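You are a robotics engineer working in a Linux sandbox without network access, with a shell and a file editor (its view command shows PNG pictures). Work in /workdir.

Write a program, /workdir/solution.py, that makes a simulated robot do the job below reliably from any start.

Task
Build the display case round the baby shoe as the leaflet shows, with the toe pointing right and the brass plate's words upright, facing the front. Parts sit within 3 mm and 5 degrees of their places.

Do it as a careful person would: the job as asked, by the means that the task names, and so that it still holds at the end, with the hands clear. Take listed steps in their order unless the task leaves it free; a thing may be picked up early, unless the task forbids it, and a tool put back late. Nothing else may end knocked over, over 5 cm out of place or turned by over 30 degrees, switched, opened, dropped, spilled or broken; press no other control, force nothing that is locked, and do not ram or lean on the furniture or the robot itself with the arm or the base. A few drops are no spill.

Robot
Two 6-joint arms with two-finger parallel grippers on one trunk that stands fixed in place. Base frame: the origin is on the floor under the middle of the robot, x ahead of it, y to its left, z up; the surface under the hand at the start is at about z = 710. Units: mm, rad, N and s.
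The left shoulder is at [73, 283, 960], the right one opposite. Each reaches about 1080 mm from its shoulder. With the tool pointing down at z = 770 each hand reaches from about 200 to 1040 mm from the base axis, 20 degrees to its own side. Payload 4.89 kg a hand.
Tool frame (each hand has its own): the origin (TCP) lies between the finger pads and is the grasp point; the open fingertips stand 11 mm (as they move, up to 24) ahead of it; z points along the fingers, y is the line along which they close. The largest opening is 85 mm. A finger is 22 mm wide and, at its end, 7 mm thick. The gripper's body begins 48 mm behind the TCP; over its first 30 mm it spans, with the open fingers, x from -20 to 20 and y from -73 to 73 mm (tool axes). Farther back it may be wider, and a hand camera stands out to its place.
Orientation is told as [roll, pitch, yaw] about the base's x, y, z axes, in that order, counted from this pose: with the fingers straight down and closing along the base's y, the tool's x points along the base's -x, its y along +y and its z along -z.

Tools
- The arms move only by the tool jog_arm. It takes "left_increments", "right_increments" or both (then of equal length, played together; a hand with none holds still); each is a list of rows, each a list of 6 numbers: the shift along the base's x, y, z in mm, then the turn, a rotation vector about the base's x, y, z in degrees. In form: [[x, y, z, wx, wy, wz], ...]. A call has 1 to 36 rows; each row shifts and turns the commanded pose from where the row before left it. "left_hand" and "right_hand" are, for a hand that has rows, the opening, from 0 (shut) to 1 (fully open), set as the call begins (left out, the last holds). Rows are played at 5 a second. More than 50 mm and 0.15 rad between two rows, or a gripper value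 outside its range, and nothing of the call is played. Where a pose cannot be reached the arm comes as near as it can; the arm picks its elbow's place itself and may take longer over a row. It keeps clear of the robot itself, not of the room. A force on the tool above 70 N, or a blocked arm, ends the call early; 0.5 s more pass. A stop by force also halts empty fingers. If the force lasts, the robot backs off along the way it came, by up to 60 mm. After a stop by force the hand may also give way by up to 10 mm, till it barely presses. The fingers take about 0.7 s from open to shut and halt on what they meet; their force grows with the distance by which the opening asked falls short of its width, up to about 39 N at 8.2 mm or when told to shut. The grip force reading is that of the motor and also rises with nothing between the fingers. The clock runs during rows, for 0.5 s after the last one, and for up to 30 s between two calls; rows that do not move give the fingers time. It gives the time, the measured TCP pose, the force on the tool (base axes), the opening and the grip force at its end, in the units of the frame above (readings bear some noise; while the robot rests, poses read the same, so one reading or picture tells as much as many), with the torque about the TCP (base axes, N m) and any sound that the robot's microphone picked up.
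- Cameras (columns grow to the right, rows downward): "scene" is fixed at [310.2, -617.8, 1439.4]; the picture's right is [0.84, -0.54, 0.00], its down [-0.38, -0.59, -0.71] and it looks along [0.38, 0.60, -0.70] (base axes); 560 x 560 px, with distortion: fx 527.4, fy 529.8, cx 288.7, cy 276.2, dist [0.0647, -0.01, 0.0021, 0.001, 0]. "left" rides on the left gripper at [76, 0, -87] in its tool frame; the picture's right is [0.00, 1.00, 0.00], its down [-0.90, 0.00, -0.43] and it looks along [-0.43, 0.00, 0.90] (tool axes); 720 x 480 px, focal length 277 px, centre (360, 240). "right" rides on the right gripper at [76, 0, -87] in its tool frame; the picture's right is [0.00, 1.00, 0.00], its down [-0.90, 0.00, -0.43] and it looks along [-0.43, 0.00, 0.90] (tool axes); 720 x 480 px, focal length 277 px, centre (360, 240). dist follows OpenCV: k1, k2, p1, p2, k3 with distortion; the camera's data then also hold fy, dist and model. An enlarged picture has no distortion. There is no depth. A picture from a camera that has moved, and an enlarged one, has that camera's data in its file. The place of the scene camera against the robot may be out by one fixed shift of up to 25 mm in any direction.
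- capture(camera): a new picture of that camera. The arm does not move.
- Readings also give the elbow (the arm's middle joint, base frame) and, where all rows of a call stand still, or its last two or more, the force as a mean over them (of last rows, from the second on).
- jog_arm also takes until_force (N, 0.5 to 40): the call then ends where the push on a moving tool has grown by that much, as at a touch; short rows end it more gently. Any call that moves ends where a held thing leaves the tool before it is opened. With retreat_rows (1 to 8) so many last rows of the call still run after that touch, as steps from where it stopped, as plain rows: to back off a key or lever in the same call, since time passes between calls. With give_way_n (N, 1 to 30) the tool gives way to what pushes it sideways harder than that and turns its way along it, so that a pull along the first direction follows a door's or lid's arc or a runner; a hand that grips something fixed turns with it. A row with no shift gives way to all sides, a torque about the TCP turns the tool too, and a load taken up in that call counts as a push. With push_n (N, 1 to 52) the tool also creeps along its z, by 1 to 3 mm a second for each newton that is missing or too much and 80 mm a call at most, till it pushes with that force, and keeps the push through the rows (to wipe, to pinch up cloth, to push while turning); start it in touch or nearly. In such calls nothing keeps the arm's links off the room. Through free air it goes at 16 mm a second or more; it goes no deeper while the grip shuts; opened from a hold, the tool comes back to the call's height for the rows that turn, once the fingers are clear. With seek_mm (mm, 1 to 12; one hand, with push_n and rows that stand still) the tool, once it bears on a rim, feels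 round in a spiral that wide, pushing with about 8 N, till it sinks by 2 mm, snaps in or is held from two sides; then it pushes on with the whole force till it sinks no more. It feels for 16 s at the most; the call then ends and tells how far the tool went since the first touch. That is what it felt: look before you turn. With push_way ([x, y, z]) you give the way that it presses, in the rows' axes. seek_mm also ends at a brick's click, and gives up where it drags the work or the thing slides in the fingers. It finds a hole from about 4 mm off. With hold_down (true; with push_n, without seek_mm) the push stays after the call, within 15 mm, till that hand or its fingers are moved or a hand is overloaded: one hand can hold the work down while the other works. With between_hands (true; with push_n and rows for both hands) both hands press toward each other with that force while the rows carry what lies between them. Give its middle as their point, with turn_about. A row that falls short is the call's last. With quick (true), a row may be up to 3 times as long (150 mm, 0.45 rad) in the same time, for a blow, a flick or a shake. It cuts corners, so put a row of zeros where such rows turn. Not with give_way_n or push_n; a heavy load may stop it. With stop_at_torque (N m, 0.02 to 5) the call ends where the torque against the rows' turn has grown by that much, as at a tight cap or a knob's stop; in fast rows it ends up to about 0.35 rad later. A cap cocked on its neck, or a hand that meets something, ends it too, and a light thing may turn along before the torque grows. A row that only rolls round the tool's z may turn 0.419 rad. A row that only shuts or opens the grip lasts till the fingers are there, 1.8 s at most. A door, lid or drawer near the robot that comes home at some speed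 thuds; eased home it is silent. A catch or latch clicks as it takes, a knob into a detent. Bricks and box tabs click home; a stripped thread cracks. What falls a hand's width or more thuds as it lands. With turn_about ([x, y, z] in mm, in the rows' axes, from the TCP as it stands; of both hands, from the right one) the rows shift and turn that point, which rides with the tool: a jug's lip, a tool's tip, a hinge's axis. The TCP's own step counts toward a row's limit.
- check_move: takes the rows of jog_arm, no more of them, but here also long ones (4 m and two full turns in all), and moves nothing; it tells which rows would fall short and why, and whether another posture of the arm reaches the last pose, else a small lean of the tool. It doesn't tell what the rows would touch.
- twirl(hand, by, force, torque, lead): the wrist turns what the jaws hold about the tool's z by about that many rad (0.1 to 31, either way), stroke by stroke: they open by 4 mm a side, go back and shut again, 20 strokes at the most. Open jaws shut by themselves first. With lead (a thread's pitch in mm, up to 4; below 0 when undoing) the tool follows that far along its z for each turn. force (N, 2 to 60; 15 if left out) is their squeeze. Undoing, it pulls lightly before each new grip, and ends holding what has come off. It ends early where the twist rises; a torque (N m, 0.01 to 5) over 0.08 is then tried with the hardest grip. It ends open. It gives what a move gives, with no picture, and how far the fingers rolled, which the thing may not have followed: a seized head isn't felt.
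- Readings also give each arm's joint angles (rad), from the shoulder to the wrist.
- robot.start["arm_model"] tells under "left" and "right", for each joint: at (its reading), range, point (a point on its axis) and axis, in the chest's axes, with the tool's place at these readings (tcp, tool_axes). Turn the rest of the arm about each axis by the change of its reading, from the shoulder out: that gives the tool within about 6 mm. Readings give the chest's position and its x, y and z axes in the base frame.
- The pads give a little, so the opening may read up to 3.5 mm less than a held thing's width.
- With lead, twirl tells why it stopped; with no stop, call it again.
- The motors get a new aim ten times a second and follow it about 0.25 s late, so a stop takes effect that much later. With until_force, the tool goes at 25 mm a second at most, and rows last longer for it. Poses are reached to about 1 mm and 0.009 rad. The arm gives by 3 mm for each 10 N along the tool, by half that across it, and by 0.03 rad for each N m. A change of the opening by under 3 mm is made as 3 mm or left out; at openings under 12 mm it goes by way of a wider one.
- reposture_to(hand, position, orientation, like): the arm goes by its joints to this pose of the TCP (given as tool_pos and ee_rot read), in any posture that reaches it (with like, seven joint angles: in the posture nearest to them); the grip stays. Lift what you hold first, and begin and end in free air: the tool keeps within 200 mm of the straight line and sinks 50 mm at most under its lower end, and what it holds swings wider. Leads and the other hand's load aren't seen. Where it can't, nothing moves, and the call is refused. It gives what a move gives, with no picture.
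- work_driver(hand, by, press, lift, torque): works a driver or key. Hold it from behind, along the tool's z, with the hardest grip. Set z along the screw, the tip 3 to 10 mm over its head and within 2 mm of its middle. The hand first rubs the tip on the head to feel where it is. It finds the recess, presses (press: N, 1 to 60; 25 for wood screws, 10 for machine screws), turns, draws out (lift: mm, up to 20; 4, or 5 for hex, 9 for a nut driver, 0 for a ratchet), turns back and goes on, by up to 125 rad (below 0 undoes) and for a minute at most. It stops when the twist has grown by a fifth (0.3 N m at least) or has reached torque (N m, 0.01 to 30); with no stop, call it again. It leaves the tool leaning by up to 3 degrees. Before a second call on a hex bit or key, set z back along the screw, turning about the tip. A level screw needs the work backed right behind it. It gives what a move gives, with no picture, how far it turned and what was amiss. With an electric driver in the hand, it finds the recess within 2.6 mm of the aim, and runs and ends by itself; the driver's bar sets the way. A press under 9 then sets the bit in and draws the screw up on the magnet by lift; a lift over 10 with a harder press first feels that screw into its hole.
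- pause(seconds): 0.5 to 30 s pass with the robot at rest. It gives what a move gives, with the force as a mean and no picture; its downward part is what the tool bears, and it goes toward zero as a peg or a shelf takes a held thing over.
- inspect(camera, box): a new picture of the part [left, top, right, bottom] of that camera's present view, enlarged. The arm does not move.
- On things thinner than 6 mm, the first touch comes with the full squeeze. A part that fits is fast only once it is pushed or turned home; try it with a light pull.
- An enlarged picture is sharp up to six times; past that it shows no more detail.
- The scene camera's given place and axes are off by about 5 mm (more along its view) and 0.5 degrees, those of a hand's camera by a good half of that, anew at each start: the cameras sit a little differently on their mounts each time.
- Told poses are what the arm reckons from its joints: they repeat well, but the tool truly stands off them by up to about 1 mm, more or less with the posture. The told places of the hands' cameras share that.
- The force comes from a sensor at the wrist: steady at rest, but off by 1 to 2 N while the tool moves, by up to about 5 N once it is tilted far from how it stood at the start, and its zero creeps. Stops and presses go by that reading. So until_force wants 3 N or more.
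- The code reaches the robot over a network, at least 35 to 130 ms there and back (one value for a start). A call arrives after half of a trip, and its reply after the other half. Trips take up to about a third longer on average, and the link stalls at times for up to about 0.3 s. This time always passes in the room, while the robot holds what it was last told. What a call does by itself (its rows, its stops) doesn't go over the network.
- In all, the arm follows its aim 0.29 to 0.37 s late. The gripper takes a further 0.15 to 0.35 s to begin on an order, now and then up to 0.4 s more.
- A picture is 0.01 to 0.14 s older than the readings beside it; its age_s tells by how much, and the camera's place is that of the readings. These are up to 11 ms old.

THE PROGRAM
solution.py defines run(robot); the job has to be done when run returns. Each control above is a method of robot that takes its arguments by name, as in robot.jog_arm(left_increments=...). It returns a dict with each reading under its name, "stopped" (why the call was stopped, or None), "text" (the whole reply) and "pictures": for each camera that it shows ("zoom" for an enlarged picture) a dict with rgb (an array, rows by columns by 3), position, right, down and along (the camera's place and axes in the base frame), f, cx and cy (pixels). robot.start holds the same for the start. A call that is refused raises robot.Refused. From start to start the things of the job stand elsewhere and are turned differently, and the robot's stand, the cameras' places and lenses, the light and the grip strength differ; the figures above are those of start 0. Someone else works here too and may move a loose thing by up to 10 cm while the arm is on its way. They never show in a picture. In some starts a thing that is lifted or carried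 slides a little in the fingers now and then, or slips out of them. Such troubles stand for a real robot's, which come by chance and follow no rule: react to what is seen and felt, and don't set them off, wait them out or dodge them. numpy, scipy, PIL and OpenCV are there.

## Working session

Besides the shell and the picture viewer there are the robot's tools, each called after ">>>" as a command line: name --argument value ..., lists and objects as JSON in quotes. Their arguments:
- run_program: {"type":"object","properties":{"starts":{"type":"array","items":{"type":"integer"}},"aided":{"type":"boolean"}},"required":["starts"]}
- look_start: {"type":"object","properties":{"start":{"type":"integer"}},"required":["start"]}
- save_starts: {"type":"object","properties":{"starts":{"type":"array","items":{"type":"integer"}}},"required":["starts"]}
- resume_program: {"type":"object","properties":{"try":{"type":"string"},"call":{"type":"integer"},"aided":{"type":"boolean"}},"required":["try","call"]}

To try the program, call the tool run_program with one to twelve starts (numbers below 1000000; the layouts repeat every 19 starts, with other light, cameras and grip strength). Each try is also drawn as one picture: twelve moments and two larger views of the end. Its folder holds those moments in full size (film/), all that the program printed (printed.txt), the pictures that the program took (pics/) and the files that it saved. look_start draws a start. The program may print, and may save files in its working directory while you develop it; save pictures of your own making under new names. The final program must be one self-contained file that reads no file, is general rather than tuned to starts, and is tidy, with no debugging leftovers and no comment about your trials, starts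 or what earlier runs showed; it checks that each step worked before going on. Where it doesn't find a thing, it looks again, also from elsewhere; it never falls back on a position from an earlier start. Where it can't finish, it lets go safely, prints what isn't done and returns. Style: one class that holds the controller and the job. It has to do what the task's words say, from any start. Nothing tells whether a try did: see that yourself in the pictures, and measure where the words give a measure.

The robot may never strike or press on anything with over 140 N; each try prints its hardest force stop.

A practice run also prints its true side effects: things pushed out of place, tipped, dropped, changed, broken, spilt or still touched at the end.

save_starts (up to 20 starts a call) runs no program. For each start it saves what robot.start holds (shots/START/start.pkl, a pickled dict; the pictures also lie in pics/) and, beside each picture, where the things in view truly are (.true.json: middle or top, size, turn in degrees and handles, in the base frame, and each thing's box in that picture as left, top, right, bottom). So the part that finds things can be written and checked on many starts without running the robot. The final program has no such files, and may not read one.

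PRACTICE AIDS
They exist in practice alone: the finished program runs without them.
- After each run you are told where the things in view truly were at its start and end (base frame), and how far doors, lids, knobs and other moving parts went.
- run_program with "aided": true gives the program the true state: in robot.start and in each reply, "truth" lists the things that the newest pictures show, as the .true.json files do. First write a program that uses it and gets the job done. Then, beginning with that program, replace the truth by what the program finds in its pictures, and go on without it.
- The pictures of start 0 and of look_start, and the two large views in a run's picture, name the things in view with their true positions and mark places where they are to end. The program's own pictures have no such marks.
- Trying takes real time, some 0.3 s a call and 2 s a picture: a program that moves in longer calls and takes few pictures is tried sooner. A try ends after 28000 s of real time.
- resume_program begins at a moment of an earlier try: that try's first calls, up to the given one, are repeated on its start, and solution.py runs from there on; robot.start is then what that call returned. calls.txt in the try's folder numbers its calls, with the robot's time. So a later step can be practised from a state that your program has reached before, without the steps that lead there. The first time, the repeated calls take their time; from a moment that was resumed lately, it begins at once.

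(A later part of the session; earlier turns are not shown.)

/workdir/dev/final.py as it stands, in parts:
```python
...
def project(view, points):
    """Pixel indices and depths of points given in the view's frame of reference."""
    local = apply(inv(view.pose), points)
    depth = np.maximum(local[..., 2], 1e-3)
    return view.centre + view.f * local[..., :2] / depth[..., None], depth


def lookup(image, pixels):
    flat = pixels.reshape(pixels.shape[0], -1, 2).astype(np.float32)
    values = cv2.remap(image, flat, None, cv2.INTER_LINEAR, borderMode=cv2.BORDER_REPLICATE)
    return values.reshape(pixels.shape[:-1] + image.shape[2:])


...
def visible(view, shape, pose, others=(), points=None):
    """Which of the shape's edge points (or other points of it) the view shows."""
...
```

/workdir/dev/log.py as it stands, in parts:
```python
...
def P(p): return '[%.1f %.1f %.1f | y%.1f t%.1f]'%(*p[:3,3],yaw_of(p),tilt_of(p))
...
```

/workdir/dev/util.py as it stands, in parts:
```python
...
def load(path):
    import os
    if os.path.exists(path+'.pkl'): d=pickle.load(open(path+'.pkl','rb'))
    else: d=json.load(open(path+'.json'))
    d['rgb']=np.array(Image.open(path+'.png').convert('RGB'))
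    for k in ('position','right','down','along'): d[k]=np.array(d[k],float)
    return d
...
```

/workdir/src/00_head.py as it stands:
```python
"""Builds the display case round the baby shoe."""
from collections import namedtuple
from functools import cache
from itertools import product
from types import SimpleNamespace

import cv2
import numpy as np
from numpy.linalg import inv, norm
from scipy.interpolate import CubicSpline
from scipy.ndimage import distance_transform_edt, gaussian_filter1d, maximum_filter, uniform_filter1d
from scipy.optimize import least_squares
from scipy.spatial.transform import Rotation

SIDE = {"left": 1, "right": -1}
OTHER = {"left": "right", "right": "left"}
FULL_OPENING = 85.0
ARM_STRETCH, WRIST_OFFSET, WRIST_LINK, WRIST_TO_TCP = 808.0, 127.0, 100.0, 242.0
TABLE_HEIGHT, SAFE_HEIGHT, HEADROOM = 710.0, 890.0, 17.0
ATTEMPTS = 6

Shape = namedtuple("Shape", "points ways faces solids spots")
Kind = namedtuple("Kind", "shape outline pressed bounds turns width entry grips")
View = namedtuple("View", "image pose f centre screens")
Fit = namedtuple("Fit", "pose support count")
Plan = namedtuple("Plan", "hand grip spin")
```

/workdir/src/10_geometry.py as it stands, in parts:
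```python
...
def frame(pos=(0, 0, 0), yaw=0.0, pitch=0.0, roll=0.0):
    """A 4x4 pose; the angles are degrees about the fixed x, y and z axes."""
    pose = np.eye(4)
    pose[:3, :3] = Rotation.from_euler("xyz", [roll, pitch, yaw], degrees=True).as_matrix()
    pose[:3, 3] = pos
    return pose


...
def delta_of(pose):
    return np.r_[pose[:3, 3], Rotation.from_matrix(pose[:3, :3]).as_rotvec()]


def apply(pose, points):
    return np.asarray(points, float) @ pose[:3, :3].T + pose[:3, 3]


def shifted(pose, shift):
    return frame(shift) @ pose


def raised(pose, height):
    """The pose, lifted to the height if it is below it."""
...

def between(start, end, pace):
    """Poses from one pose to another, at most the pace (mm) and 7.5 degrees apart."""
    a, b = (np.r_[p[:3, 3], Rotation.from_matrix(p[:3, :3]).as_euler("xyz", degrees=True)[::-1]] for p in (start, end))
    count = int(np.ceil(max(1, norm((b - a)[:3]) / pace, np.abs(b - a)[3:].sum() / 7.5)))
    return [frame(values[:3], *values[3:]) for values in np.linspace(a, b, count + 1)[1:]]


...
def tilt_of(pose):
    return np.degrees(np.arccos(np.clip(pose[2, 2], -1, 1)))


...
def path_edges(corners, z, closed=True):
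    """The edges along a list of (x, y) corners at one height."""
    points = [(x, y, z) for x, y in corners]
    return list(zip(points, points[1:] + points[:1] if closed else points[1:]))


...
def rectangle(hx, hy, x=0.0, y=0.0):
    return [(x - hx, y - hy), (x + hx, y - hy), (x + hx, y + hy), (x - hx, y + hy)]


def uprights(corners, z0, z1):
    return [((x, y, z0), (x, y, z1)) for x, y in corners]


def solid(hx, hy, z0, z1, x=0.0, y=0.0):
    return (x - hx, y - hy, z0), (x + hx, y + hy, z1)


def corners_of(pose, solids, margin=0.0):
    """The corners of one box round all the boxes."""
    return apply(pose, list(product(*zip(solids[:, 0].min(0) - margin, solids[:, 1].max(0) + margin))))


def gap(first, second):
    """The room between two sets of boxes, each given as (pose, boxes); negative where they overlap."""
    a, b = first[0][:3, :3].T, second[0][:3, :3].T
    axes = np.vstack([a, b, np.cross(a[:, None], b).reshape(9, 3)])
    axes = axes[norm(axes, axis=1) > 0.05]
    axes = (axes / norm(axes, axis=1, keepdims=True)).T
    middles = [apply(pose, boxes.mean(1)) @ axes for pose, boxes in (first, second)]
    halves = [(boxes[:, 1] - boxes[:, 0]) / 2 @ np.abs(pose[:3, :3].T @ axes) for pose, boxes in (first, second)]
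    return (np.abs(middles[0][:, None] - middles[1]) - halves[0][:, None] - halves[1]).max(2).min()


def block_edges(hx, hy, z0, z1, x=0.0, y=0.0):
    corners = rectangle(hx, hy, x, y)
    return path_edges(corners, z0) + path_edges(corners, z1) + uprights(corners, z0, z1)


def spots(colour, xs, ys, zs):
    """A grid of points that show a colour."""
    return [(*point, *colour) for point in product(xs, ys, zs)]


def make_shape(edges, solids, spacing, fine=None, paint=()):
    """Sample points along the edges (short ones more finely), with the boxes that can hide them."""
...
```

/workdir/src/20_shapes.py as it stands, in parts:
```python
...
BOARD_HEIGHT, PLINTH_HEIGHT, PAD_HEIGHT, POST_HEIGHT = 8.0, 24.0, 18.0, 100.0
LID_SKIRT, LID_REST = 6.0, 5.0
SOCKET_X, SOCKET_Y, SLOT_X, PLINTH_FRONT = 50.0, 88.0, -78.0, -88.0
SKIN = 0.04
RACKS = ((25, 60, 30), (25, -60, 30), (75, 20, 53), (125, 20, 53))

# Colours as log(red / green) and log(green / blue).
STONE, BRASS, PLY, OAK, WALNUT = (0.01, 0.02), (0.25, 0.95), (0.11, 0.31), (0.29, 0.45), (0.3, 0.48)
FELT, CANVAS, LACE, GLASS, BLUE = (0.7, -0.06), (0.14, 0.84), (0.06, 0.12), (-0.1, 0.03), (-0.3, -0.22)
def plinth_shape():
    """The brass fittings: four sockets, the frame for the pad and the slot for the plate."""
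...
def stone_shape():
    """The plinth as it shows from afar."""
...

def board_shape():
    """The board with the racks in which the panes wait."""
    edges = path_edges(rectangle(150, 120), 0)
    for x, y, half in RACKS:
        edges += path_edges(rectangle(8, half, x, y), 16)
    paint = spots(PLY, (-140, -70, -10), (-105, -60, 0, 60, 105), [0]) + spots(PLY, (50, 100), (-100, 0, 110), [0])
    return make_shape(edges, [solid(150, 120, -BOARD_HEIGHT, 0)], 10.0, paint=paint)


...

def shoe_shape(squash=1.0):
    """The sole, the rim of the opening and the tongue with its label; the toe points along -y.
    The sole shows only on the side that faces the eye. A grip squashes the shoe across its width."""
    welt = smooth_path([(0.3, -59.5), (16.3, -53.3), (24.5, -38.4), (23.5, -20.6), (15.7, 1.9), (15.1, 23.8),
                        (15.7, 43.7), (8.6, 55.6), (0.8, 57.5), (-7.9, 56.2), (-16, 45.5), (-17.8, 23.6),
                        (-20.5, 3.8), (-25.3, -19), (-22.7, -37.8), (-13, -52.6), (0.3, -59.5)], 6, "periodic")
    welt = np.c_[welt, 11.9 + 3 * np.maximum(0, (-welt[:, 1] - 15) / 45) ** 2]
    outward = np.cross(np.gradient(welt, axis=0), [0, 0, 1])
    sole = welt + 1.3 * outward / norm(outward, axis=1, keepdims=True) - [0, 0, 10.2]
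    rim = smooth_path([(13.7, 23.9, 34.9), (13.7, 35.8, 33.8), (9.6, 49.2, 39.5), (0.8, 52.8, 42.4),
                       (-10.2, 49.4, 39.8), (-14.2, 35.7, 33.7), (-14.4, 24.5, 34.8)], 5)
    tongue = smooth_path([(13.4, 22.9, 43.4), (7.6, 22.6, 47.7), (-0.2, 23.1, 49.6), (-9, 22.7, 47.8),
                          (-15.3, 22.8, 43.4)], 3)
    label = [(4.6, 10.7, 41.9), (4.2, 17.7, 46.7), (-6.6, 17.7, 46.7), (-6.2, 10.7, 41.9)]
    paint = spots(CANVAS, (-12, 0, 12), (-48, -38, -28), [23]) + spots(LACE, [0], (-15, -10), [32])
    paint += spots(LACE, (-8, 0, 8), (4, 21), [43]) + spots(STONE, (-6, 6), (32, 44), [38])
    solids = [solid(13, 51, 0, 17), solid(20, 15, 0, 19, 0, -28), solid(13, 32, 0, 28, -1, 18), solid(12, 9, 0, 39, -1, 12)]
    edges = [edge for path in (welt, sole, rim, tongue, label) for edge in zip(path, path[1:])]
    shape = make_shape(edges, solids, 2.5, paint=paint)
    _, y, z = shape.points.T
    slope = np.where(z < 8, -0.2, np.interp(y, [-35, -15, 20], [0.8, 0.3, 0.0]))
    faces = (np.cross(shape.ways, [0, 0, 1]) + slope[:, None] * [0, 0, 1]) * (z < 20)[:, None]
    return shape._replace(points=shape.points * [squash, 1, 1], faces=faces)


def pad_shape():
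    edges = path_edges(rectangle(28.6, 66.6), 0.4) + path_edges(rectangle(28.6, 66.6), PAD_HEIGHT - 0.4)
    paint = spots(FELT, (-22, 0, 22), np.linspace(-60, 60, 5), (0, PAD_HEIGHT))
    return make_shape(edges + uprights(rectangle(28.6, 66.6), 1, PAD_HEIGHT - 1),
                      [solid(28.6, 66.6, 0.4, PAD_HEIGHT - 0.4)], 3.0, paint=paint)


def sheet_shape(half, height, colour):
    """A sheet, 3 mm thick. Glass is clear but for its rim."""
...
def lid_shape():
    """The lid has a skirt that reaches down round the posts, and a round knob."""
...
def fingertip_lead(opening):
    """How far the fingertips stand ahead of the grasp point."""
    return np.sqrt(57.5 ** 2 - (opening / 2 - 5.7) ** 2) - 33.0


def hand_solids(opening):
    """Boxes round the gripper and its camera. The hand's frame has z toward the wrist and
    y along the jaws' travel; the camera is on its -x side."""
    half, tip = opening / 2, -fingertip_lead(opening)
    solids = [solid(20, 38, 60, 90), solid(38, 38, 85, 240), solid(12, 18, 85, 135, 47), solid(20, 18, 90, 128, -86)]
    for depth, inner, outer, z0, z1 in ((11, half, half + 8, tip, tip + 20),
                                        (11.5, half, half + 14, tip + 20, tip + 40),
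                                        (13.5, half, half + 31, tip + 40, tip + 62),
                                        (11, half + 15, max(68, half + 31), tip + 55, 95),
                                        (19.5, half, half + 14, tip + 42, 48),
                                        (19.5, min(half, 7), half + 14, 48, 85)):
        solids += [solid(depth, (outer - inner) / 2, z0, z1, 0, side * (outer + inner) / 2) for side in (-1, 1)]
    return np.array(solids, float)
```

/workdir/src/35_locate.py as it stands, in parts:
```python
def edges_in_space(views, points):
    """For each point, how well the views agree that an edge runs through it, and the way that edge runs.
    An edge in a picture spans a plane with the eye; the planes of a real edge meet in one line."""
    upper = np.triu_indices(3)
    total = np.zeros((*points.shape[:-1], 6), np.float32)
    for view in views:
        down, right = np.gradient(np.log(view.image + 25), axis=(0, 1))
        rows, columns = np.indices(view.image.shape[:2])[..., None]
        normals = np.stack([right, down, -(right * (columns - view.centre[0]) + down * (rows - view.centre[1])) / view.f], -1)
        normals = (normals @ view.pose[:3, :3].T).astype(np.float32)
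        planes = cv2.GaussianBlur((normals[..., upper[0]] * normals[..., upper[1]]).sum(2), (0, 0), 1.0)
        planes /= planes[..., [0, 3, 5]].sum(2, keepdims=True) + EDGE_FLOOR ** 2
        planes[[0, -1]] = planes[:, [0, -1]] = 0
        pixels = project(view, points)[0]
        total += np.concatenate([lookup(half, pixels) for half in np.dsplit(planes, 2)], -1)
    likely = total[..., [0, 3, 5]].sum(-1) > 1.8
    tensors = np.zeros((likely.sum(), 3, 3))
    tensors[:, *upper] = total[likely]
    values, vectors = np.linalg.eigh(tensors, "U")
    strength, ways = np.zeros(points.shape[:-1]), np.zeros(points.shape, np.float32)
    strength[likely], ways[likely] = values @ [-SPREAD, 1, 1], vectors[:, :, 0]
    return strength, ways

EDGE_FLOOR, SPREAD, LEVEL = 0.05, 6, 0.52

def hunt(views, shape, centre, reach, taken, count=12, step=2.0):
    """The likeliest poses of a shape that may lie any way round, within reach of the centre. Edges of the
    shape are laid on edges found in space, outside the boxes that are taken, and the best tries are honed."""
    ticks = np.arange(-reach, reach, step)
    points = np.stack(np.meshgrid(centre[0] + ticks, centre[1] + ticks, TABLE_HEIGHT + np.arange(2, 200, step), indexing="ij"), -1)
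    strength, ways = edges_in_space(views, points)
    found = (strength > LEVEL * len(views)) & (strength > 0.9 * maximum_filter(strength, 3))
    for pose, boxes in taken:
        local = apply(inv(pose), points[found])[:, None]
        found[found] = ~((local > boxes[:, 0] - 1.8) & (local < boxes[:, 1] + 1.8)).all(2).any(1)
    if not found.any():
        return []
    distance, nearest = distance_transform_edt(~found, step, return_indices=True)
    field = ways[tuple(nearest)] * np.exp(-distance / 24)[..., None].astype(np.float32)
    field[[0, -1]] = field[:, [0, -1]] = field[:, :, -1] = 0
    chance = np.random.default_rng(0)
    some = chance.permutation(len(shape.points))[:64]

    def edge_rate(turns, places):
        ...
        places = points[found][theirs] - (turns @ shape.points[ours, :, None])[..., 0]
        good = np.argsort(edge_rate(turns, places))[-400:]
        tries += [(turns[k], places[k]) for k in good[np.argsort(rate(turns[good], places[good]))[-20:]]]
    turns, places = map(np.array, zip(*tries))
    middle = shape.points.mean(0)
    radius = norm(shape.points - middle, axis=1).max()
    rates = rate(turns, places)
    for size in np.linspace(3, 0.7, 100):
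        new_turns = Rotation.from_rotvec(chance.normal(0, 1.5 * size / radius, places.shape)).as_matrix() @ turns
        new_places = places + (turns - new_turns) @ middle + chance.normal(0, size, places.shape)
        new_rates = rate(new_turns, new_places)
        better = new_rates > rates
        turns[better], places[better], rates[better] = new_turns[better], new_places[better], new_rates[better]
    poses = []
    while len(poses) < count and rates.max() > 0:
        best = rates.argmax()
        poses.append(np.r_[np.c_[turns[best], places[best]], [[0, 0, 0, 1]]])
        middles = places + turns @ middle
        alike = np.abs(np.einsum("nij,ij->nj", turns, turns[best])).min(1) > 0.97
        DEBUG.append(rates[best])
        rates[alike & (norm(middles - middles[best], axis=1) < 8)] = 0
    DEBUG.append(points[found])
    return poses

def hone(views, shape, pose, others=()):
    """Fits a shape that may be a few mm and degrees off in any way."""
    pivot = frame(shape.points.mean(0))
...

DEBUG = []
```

View /workdir/dev/a.png

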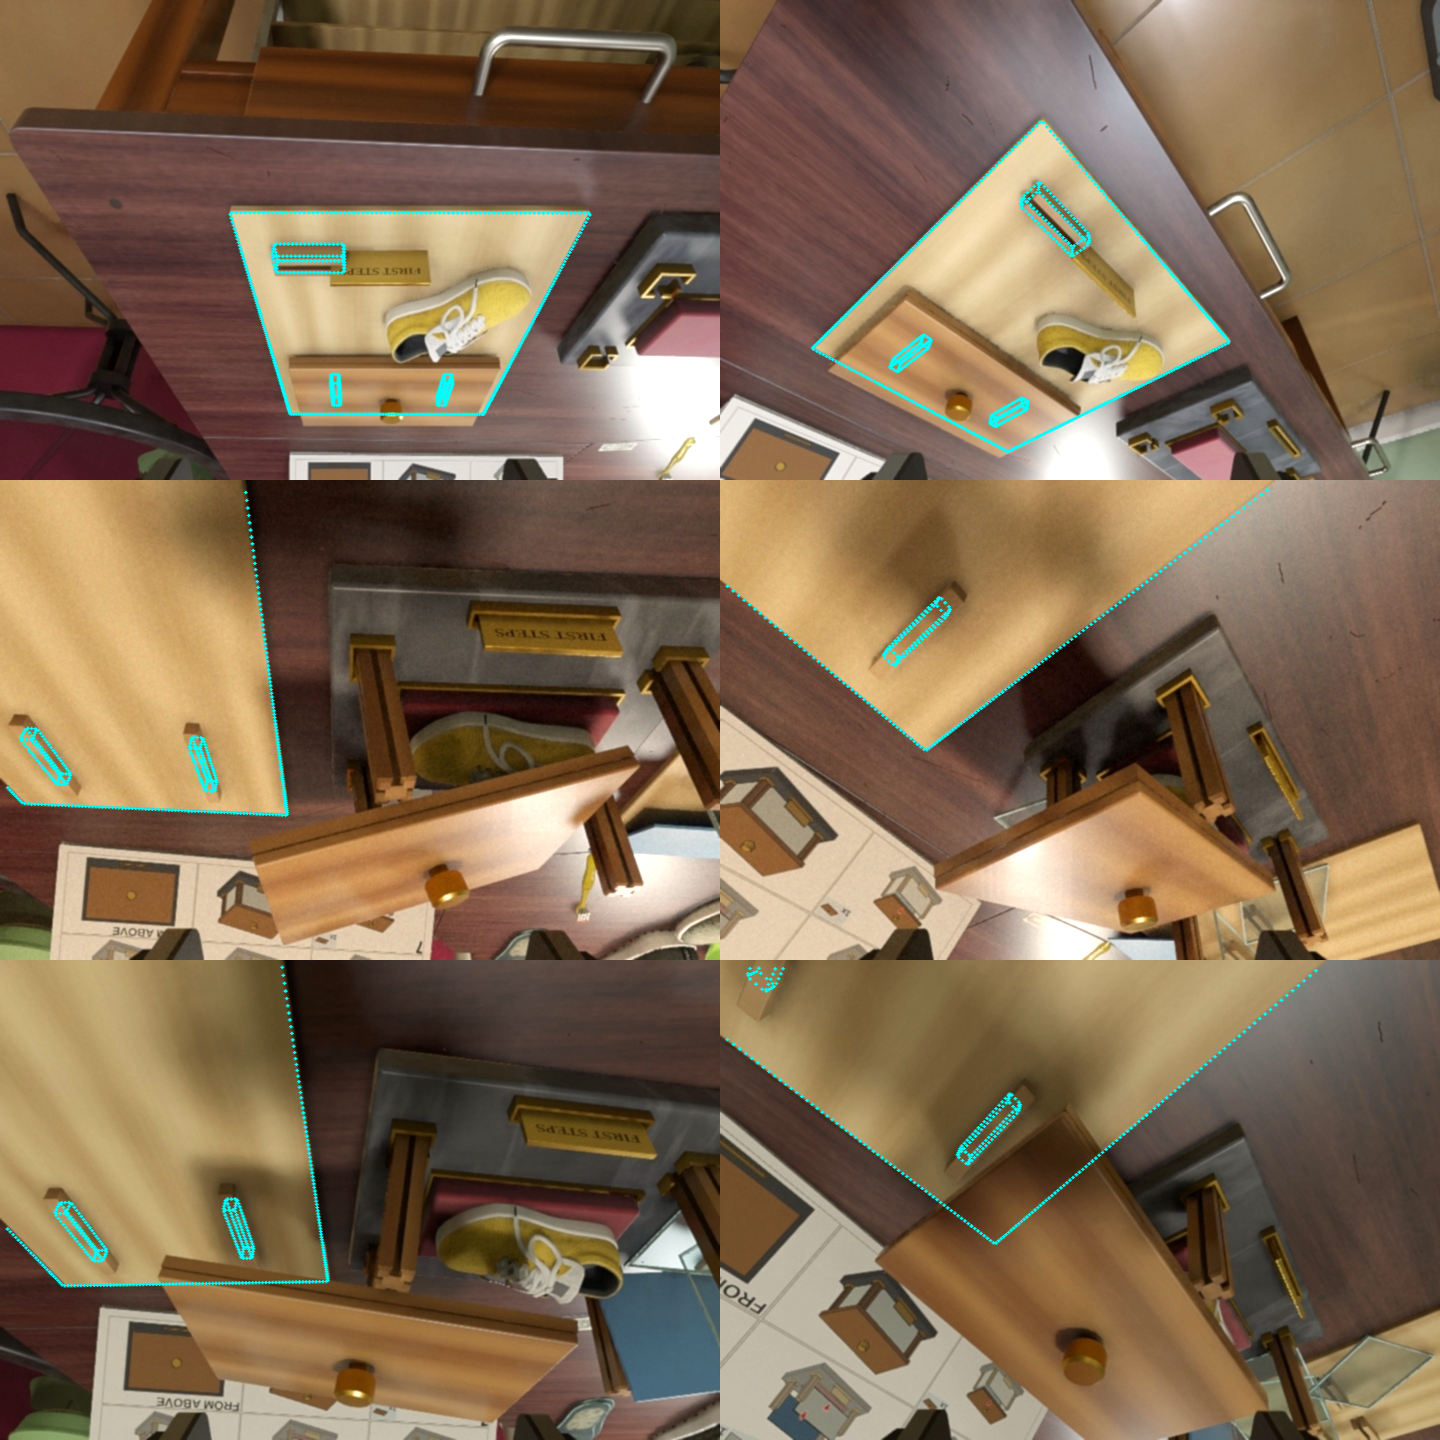

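```bash
cd /workdir && cp -r src dev/src_old && python - <<'E'
import re
def sub(f,a,b,n=1):
    s=open(f).read(); assert a in s,(f,a); open(f,'w').write(s.replace(a,b,n))

open('src/00_head.py','w').write('''"""Builds the display case round the baby shoe."""
from collections import namedtuple
from functools import cache
from itertools import product
from types import SimpleNamespace

import cv2
import numpy as np
from numpy.linalg import inv, norm
from scipy.interpolate import CubicSpline
from scipy.ndimage import distance_transform_edt, gaussian_filter1d, maximum_filter, uniform_filter1d
from scipy.optimize import least_squares
from scipy.spatial.transform import Rotation

SIDE = {"left": 1, "right": -1}
OTHER = {"left": "right", "right": "left"}
FULL_OPENING, EMPTY_OPENING = 85.0, 1.2
ARM_STRETCH, WRIST_OFFSET, WRIST_LINK, WRIST_TO_TCP = 808.0, 127.0, 100.0, 242.0
MAX_TILT, MAX_ROLL = 62.0, 168.0
TABLE_HEIGHT, SAFE_HEIGHT, HEADROOM = 710.0, 866.0, 17.0
MAX_STEPS, MAX_SETBACKS = 80, 8

Shape = namedtuple("Shape", "points ways faces solids spots")
Kind = namedtuple("Kind", "shape outline pressed bounds turns aliases entry grips spare_grips rests")
Grip = namedtuple("Grip", "rank pose approach width opening shallow")
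View = namedtuple("View", "image pose f centre screens")
Fit = namedtuple("Fit", "pose support count")
Plan = namedtuple("Plan", "hand start grip end")
''')

sub('src/10_geometry.py','''def between(''','''def backed(pose, distance=40.0):
    """The pose of a hand, drawn back along the steepest way that lies in the plane of its pads."""
    way = [0, 0, 1] - pose[2, 1] * pose[:3, 1]
    return shifted(pose, distance * way / norm(way))


def alike(first, second, shift, turn):
    """Whether two poses are within so many mm and degrees of each other."""
    delta = delta_of(inv(first) @ second)
    return norm(delta[:3]) < shift and np.degrees(norm(delta[3:])) < turn


def between(''')
sub('src/10_geometry.py','''def shifted(pose, shift):
    return frame(shift) @ pose
''','''def shifted(pose, shift):
    pose = pose.copy()
    pose[:3, 3] += shift
    return pose
''')
sub('src/10_geometry.py','''def gap(''','''def inside(points, bodies, margin):
    """Which points lie within the margin of any of the bodies, each given as (pose, boxes)."""
    within = np.zeros(len(points), bool)
    for pose, boxes in bodies:
        local = apply(inv(pose), points)[:, None]
        within |= ((local > boxes[:, 0] - margin) & (local < boxes[:, 1] + margin)).all(2).any(1)
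    return within


def gap(''')
sub('src/10_geometry.py','''"""The room between two sets of boxes, each given as (pose, boxes); negative where they overlap."""''','''"""The room between two bodies; negative where they overlap."""''')

f='src/20_shapes.py'
sub(f,'''SOCKET_X, SOCKET_Y, SLOT_X, PLINTH_FRONT = 50.0, 88.0, -78.0, -88.0
SKIN = 0.04
RACKS = ((25, 60, 30), (25, -60, 30), (75, 20, 53), (125, 20, 53))
''','''SOCKET_X, SOCKET_Y, SLOT_X = 50.0, 88.0, -78.0
SKIN = 0.04

# The kit comes on two boards, one by each hand: their racks (x, y, half length, height) and open places.
RACKS = {"left": ((25, 60, 30, 16), (25, -60, 30, 16), (75, 20, 53, 16), (125, 20, 53, 16)),
         "right": ((-115, -70, 25, 12),)}
RACK_SITES = [(side, (x, y, 0)) for side, racks in RACKS.items() for x, y, _, _ in racks]
OPEN_SITES = [("left", (-105, y, 0)) for y in (-55, 0, 55)] + [("right", (x, y, 0)) for x, y in ((-75, 45), (-45, -45))]
LID_SITE = ("right", (80, 0, LID_REST))
''')
s=open(f).read(); a=s.index('def board_shape'); b=s.index('def shoe_shape')
open(f,'w').write(s[:a]+'''def board_shape(racks):
    edges = path_edges(rectangle(150, 120), 0)
    for x, y, half, height in racks:
        edges += path_edges(rectangle(8.1, half, x, y), height)
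    paint = spots(PLY, (-140, -70, -10), (-105, -60, 0, 60, 105), [0]) + spots(PLY, (50, 100), (-112, 112), [0])
    return make_shape(edges, [solid(150, 120, -BOARD_HEIGHT, 0)], 10.0, paint=paint)


def post_shape():
    """A square post with bevelled ends and a groove in each side; the grooves flare out at the top."""
    core, groove, mouth, crown, half, bevel = 5.03, 1.83, 3.03, 8.03, 9.0, 2.0
    edges, solids = [], [solid(core, core, 0, POST_HEIGHT)]
    for sx, sy in rectangle(1, 1):
        def rib(low, high):
            return [(sx * x, sy * y) for x, y in ((core, low), (high, low), (high, high), (low, high), (low, core))]
        for low, end, shoulder in ((groove, 0, bevel), (mouth, POST_HEIGHT, POST_HEIGHT - bevel)):
            edges += path_edges([(sx * core, 0), *rib(low, crown), (0, sy * core)], end, False)
            edges += path_edges(rib(groove, half)[1:4], shoulder, False)
            edges += [((*a, shoulder), (*b, end)) for a, b in zip(rib(groove, half)[1:4], rib(low, crown)[1:4])]
        edges += uprights(rib(groove, half)[1:4], bevel, POST_HEIGHT - bevel)
        for low, high, z0, z1 in ((groove, crown, 0, bevel), (groove, half, bevel, POST_HEIGHT - bevel),
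                                  (mouth, crown, 0, POST_HEIGHT)):
            solids.append(solid((high - low) / 2, (high - low) / 2, z0, z1, sx * (high + low) / 2, sy * (high + low) / 2))
    paint = spots(WALNUT, (-9.1, 9.1), (-5.5, 5.5), (20, 50, 80)) + spots(WALNUT, (-5.5, 5.5), (-9.1, 9.1), (20, 50, 80))
    return make_shape(edges, solids, 4.0, 1.5, paint + spots(WALNUT, (-3, 3), (-3, 3), (0, POST_HEIGHT)))


'''+s[b:])
sub(f,'''    paint += spots(LACE, (-8, 0, 8), (4, 21), [43]) + spots(STONE, (-6, 6), (32, 44), [38])
''','''    paint += spots(LACE, (-8, 0, 8), (4, 21), [43]) + spots(STONE, (-6, 6), (32, 44), [38])
    paint += spots(LACE, (-6, 6), (-40, 0, 40), [0])
''')
s=open(f).read(); a=s.index('def hand_solids')
open(f,'w').write(s[:a]+'''@cache
def hand_solids(opening):
    """Boxes round the gripper, the camera's first. The hand's frame has z toward the wrist and
    y along the jaws' travel; the camera is on its -x side."""
    half, tip = opening / 2, -fingertip_lead(opening)
    solids = [solid(20, 18, 90, 128, -86), solid(20, 38, 60, 90), solid(38, 38, 85, 295), solid(12, 18, 85, 135, 47)]
    knuckles = np.linspace(half + 32, max(64 + half / 4, half + 32), 5)
    finger = [(11, half, half + 8, tip, tip + 20), (11.5, half, half + 14, tip + 20, tip + 38),
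              (13.5, half, half + 22, tip + 38, tip + 45), (13.5, half, half + 32, tip + 45, tip + 60),
              (19.5, half, half + 14, tip + 40, 48), (19.5, min(half, 7), half + 14, 48, 85)]
    finger += [(11, half + 14, knuckles[k], tip + 46 + 8 * k, 95) for k in range(1, 5)]
    for (depth, inner, outer, z0, z1), side in product(finger, (-1, 1)):
        solids.append(solid(depth, (outer - inner) / 2, z0, z1, 0, side * (outer + inner) / 2))
    return np.array(solids, float)


def wrist_solids(side):
    """Boxes round the two links behind the hand."""
    return np.array([solid(100, 44, -44, 44, -45), solid(44, 118, -44, 44, -WRIST_LINK, side * WRIST_OFFSET / 2)])
''')

open('src/25_kit.py','w').write('''

def grips(anchors, width, pitches, bites=(12,), skews=(0,), yaws=(0,), play=14):
    """Grips, best first. At an anchor the jaws close along its y, and the fingertips reach past it by the bite.
    With a skew the hand comes in rolled against the part, which then swings into line as it is lifted."""
    found = []
    for rank, (bite, skew, pitch, anchor) in enumerate(product(bites, skews, pitches, anchors)):
        depth = bite + 11 * abs(np.sin(np.radians(pitch)))
        middle = frame((0, 0, depth / 2 - fingertip_lead(width)))
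        opening = width + play + (depth + 1) * abs(np.tan(np.radians(skew)))
        for yaw in yaws:
            pose = anchor @ frame(pitch=pitch) @ frame((0, 0, fingertip_lead(width) - bite), yaw)
            found.append(Grip(rank, pose, pose @ middle @ frame(roll=skew) @ inv(middle), width, opening, False))
    return found


def rated(candidates, bounds):
    """Those grips that get hold of the part, ranked by how much of it the pads cover and how well it balances."""
    middle, found = corners_of(np.eye(4), bounds).mean(0), []
    for grip in candidates:
        tip = -fingertip_lead(grip.width)
        cover = -gap((grip.pose, np.array([solid(11, 100, tip, tip + 37)])), (np.eye(4), bounds))
        if cover > 1.2:
            rank = 20 / min(cover, 20) + tilt_of(inv(grip.pose) @ grip.approach) / 10
            found.append(grip._replace(rank=rank + norm(apply(grip.pose, [0, 0, tip]) - middle) / 40, shallow=cover < 4))
    return found


def turns(yaws, rolls=(0,), height=0.0):
    """Turns about a part's middle; a roll of 180 puts it upside down."""
    return [frame((0, 0, height * roll / 180), yaw, 0, roll) for roll, yaw in product(rolls, yaws)]


def postures(pitches=(0,), rolls=(0,), yaws=range(0, 360, 30)):
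    return [frame((0, 0, 0), *angles) for angles in product(yaws, pitches, rolls)]


def kind(shape, bounds, **traits):
    """A sort of thing. outline: what a search looks for; pressed: its shape in a grip; bounds: the room it takes;
    turns: those that leave it the same; aliases: those that only a close look tells apart; entry: the height over
    its seat at which it enters; grips: those to fit it with; spare_grips: those to take it up from any pose;
    rests: groups of sites and postures to set it down in, best first."""
    bounds = np.array(bounds, float)
    plain = Kind(shape, shape, shape, bounds, turns([0]), turns([0]), 0.0, [], [], [])._replace(**traits)
    return plain._replace(spare_grips=rated(plain.spare_grips, bounds))


def box_kind(shape, hx, hy, height, **traits):
    outline = make_shape(block_edges(hx, hy, 0, height), [], 3.0, paint=shape.spots)
    return kind(shape, [solid(hx, hy, 0, height)], outline=outline, **traits)


def rim_anchors(half, height):
    """Anchors along the top edge and one side edge of a sheet."""
    top = [frame((0, y, height), -90) for y in np.linspace(10 - half, half - 10, round(half / 15))]
    side = [frame((0, half, z), -90, -90) for z in np.linspace(10, height - 10, max(1, round(height / 30)))]
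    return top + side


def rim_grips(anchors):
    return (grips(anchors, 3, range(-60, 61, 15), (20, 10, 3), play=10)
            + grips(anchors, 3, range(-45, 46, 15), (14, 8, 4), (-36, -24, -12, 12, 24, 36), play=6))


def pane_kind(half, colour, offsets):
    return box_kind(sheet_shape(half, 99, colour), 1.5, half, 99, turns=turns((0, 180), (0, 180), 99), entry=POST_HEIGHT,
                    grips=grips([frame((0, y, 86), -90) for y in offsets], 3, (-25, -35, -12)),
                    spare_grips=rim_grips(rim_anchors(half, 99)),
                    rests=[(RACK_SITES, postures(yaws=[0])), (RACK_SITES, postures(rolls=[90], yaws=[0]))])


def plate_kind():
    flips = turns((0, 180), (0, 180), 32)
    by_its_ends = grips([frame((0, 0, z)) for z in (8, 16, 24)], 70, range(-165, 181, 15), range(-10, 13, 2),
                        yaws=(0, 180), play=11)
    return box_kind(sheet_shape(35, 32, BRASS), 1.5, 35, 32, aliases=flips, entry=9,
                    grips=grips([frame((0, 0, 30.5))], 3, [0], yaws=(-90, 90)),
                    spare_grips=by_its_ends + rim_grips([flip @ anchor for flip, anchor in product(flips, rim_anchors(35, 32))]),
                    rests=[(RACK_SITES, postures(yaws=(0, 180))),
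                           (OPEN_SITES, postures([90], yaws=(-105, 105)) + postures([-90], yaws=(-75, 75))),
                           (RACK_SITES, postures(rolls=(-90, 90), yaws=(0, 180)))])


def post_kind():
    return box_kind(post_shape(), 9, 9, POST_HEIGHT, turns=turns(range(0, 360, 90)), entry=10,
                    aliases=turns([0], (0, 180), POST_HEIGHT), grips=grips([frame((0, 0, 86))], 18, (-25, -35, -12, -45)),
                    spare_grips=grips([frame((0, 0, z)) for z in range(14, 87, 18)], 18, range(-165, 181, 15),
                                      (12, 7, 3, 0, -4), play=10),
                    rests=[(OPEN_SITES, postures(yaws=(0, 30, 60))), (OPEN_SITES, postures([90], yaws=(-105, 105)))])


def pad_kind():
    across = grips([frame((0, y, 9)) for y in range(-54, 55, 18)], 58, range(-90, 91, 15), (6, 0, -5))
    by_its_faces = grips([frame((29, y, 9), 90, 0, 90) for y in (-30, 0, 30)], PAD_HEIGHT, (-30, 0, 30), [20])
    return kind(pad_shape(), [solid(29, 67, 0, PAD_HEIGHT)], turns=turns((0, 180), (0, 180), PAD_HEIGHT), entry=5,
                grips=grips([frame((0, y, 19.4), -90) for y in (0, -12, 12, -24, 24, -36, 36)], 58, [0]),
                spare_grips=across + by_its_faces,
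                rests=[(OPEN_SITES, postures(yaws=(-30, 0, 30))), (OPEN_SITES, postures([45]))])


def shoe_kind():
    across = grips([frame((-2, y, 19)) for y in (0, 12, 30)], 39, range(-165, 181, 15), (12, 4), (-15, 0, 15), (0, 180), 26)
    by_its_sole = grips([frame((0, y, 18), yaw, 0, 90) for y, yaw in product((-15, 0), (-90, 90))], 36, (-30, 0, 30),
                        (12, 4), (-15, 0, 15), (0, 180), 34)
    return kind(shoe_shape(), [solid(26.5, 30, 0, 30, 0, -30), solid(20, 30, 0, 50, -1, 30)], pressed=shoe_shape(0.86),
                grips=[grip for yaw in (-90, 90) for grip in grips([frame((-2, y, 19), yaw) for y in (0, 12)], 39, (0, -15), play=26)],
                spare_grips=across + by_its_sole,
                rests=[(OPEN_SITES, postures()), (OPEN_SITES, postures((-30, 30)) + postures(rolls=(-35, 35))),
                       (OPEN_SITES, postures(rolls=(-70, 70)))])


def lid_kind():
    return kind(lid_shape(), [solid(64.5, 102.5, 0, 14), solid(12, 12, 14, 37)], turns=turns((0, 180)),
                aliases=turns([0], (0, 180), 14), entry=LID_SKIRT,
                grips=[grip for yaw in (0, 90) for grip in grips([frame((0, 0, 31), yaw)], 24, (-20, -30, -8))],
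                spare_grips=grips([frame((0, 0, 31), yaw) for yaw in range(0, 180, 15)], 24, range(-50, 51, 10), (12, 6)),
                rests=[([LID_SITE], postures(yaws=(-20, 0, 20))), ([LID_SITE], postures((-20, 0, 20), (-20, 0, 20)))])


def thing(name, sort, place=None, home=None):
    """One thing, with its place on the plinth and the site where it comes packed."""
    return SimpleNamespace(name=name, kind=sort, place=place, home=home, pose=None, lost=True, fitted=False)


def make_plinth():
    fittings = [solid(12.5, 12.5, 0, 10, x, y) for x, y in rectangle(SOCKET_X, SOCKET_Y)]
    fittings += [solid(32.8, 70.8, 0, 5), solid(5, 38.8, 0, 9, SLOT_X), solid(80, 112, -PLINTH_HEIGHT, 0, -8)]
    return thing("plinth", kind(plinth_shape(), fittings, outline=stone_shape()))


def make_board(side):
    rails = [solid(3, half, 0, height, x + offset, y) for x, y, half, height in RACKS[side] for offset in (-5.1, 5.1)]
    if side == LID_SITE[0]:
        rails += [solid(40, 5, 0, LID_REST + LID_SKIRT, LID_SITE[1][0], y) for y in (-60, 60)]
    return thing(f"{side} board", kind(board_shape(RACKS[side]), rails + [solid(150, 120, -BOARD_HEIGHT, 0)]))


def make_parts():
    """The parts in the leaflet's order."""
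    post, short_pane = post_kind(), pane_kind(44.5, GLASS, (5,))
    return [thing("felt pad", pad_kind(), frame(), ("left", (-110, -35, 0))),
            thing("brass plate", plate_kind(), frame((SLOT_X, 0, 0)), RACK_SITES[4]),
            thing("baby shoe", shoe_kind(), frame((0, 0, PAD_HEIGHT))),
            thing("back right post", post, frame((SOCKET_X, -SOCKET_Y, 0)), ("left", (-40, -90, 0))),
            thing("back left post", post, frame((SOCKET_X, SOCKET_Y, 0)), ("left", (-40, -30, 0))),
            thing("front right post", post, frame((-SOCKET_X, -SOCKET_Y, 0)), ("left", (-40, 30, 0))),
            thing("front left post", post, frame((-SOCKET_X, SOCKET_Y, 0)), ("left", (-40, 90, 0))),
            thing("long pane", pane_kind(82.5, GLASS, (30, 10)), frame((-SOCKET_X, 0, 0)), RACK_SITES[2]),
            thing("back panel", pane_kind(82.5, BLUE, (30, 10)), frame((SOCKET_X, 0, 0)), RACK_SITES[3]),
            thing("right pane", short_pane, frame((0, -SOCKET_Y, 0), 90), RACK_SITES[1]),
            thing("left pane", short_pane, frame((0, SOCKET_Y, 0), 90), RACK_SITES[0]),
            thing("lid", lid_kind(), frame((0, 0, POST_HEIGHT - LID_SKIRT)), LID_SITE)]
''')

f='src/35_locate.py'
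s=open(f).read()
s=s.replace('EDGE_FLOOR, SPREAD, LEVEL = 0.05, 6, 0.52\n','').replace('EDGE_FLOOR','0.05').replace('-SPREAD','-6').replace('LEVEL','0.52')
s=s.replace('        DEBUG.append(rates[best])\n','').replace('    DEBUG.append(points[found])\n','').replace('DEBUG = []\n','')
s=s.replace('''    for pose, boxes in taken:
        local = apply(inv(pose), points[found])[:, None]
        found[found] = ~((local > boxes[:, 0] - 1.8) & (local < boxes[:, 1] + 1.8)).all(2).any(1)
''','''    found[found] = ~inside(points[found], taken, 1.8)
''').replace('count=12','count=8').replace('    return poses\n\ndef hone','    return poses\n\n\ndef hone')
s=re.sub(r'\bturns\b','spins',s).replace('new_turns','new_spins').replace('alike','same')
s='\n\n'+s+'''def lettering(views, shape, pose, others=()):
    """How strongly the band where the plate's words belong is marked: over 1 for words, 1 if no view shows it."""
    band = np.array([(-1.6, y, z) for z in (19.5, 21, 22.5) for y in np.arange(-27, 27, 0.4)])
    marks = []
    for view in views:
        eye, seen = apply(inv(pose), view.pose[:3, 3]), visible(view, shape, pose, others, band)
        if seen.mean() > 0.5 and eye[0] < -0.3 * norm(eye):
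            light = lookup(view.image, project(view, apply(pose, band[seen]))[0]).sum(1) + 10
            marks.append(np.std(light / uniform_filter1d(light, 15)) / 0.04)
    return np.median(marks) if marks else 1.0
'''
open(f,'w').write(s)
E
cd dev; cat ov.py; cat > _x.py <<'E'
from core import *
import time,re
t=time.time(); P=make_parts(); print(time.time()-t,[(p.name,len(p.kind.spare_grips)) for p in P])
k=P[1].kind
for d in sorted(glob.glob('../runs/01[678]*')):
    ns=re.findall(r'#(\d+) ok  brass plate',open(d+'/log.txt').read()); out=[]
    for n in ns:
        im,*v,name,pose,_,others,held=pickle.load(open(f'{d}/v{int(n):03d}.pkl','rb'))
        V=View(cv2.imdecode(im,1).astype(np.float32),*v)
        out.append('/'.join('%.1f'%lettering([V],k.shape,pose@k.aliases[a],others) for a in (0,2)))
    print(d[8:],*out)
E
python _x.py
```

```text
"""ov.py rundir n n n ... : overlays"""
from core import *
ITEMS={t.name:t for t in [make_plinth(),make_board(),*make_parts()]}
def ld(run,n):
    jpg,pose,f,c,sc,name,fit,prev,others,held=pickle.load(open(f'{run}/v{int(n):03d}.pkl','rb'))
    return View(cv2.imdecode(jpg,1).astype(np.float32),pose,f,c,sc),name,fit,prev,others,held
if __name__=='__main__':
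    import os
    run=sys.argv[1] if '/' in sys.argv[1] else glob.glob(f'/workdir/runs/{sys.argv[1]}')[0]; ims=[]
    for n in sys.argv[2:]:
        v,name,fit,prev,others,held=ld(run,n.rstrip('r'))
        im=draw(v,[] if n.endswith('r') else [(ITEMS[name].kind.shape,fit,others)],1,1.25); cv2.putText(im,f'{n} {name}',(5,20),0,.7,(255,255,0),2); ims.append(im)
    if len(ims)>4: ims=[cv2.resize(i,None,fx=.7,fy=.7,interpolation=cv2.INTER_AREA) for i in ims]
    show(ims,3 if len(ims)>4 else min(2,len(ims)))
1.1931424140930176 [('felt pad', 282), ('brass plate', 3288), ('baby shoe', 1008), ('back right post', 600), ('back left post', 600), ('front right post', 600), ('front left post', 600), ('long pane', 1377), ('back panel', 1377), ('right pane', 918), ('left pane', 918), ('lid', 264)]
016_start0
017_start11 1.0/1.0 1.0/1.0 1.0/1.0 1.0/1.0 1.0/1.0 1.0/1.0 1.0/0.8 7.6/0.7
017_start2 5.9/1.9 1.0/1.0 1.0/1.0 1.0/1.0 1.0/1.0 1.0/1.0 1.0/1.0 1.0/1.0
017_start4 1.0/1.0 1.0/1.0 1.0/1.0 1.0/1.1 7.6/0.6
017_start7 5.5/2.9 1.0/1.0 1.0/1.0 1.0/0.7 7.3/0.7
018_start1 4.0/2.4 1.0/1.0 1.0/1.0
018_start10 1.0/1.0 1.0/1.0 1.0/1.0
018_start11 1.0/1.0 1.0/1.0 1.0/1.0
018_start13 1.0/1.0 1.0/1.0 1.0/1.0
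018_start14 5.7/1.9 1.0/1.0 1.0/1.0 1.0/0.5 6.6/0.7
018_start2 6.1/1.9 1.0/1.0 1.0/1.0
018_start3 1.0/1.0 1.0/1.0 1.0/1.0 1.0/1.0 6.6/0.9
018_start4 1.0/1.0 1.0/1.0 1.0/1.0 1.0/1.0 7.6/0.6
018_start5 1.0/1.0 1.0/1.0 1.0/1.0 1.0/0.9 7.0/0.6
018_start6 3.9/1.9 1.0/1.0 1.0/1.0 1.0/1.0 5.9/0.8
018_start7 5.5/2.7 1.0/1.0 1.0/1.0 1.0/0.8 7.4/0.7
018_start9 1.0/1.0 1.0/1.0 1.0/1.0 1.0/1.0 1.0/1.0
```

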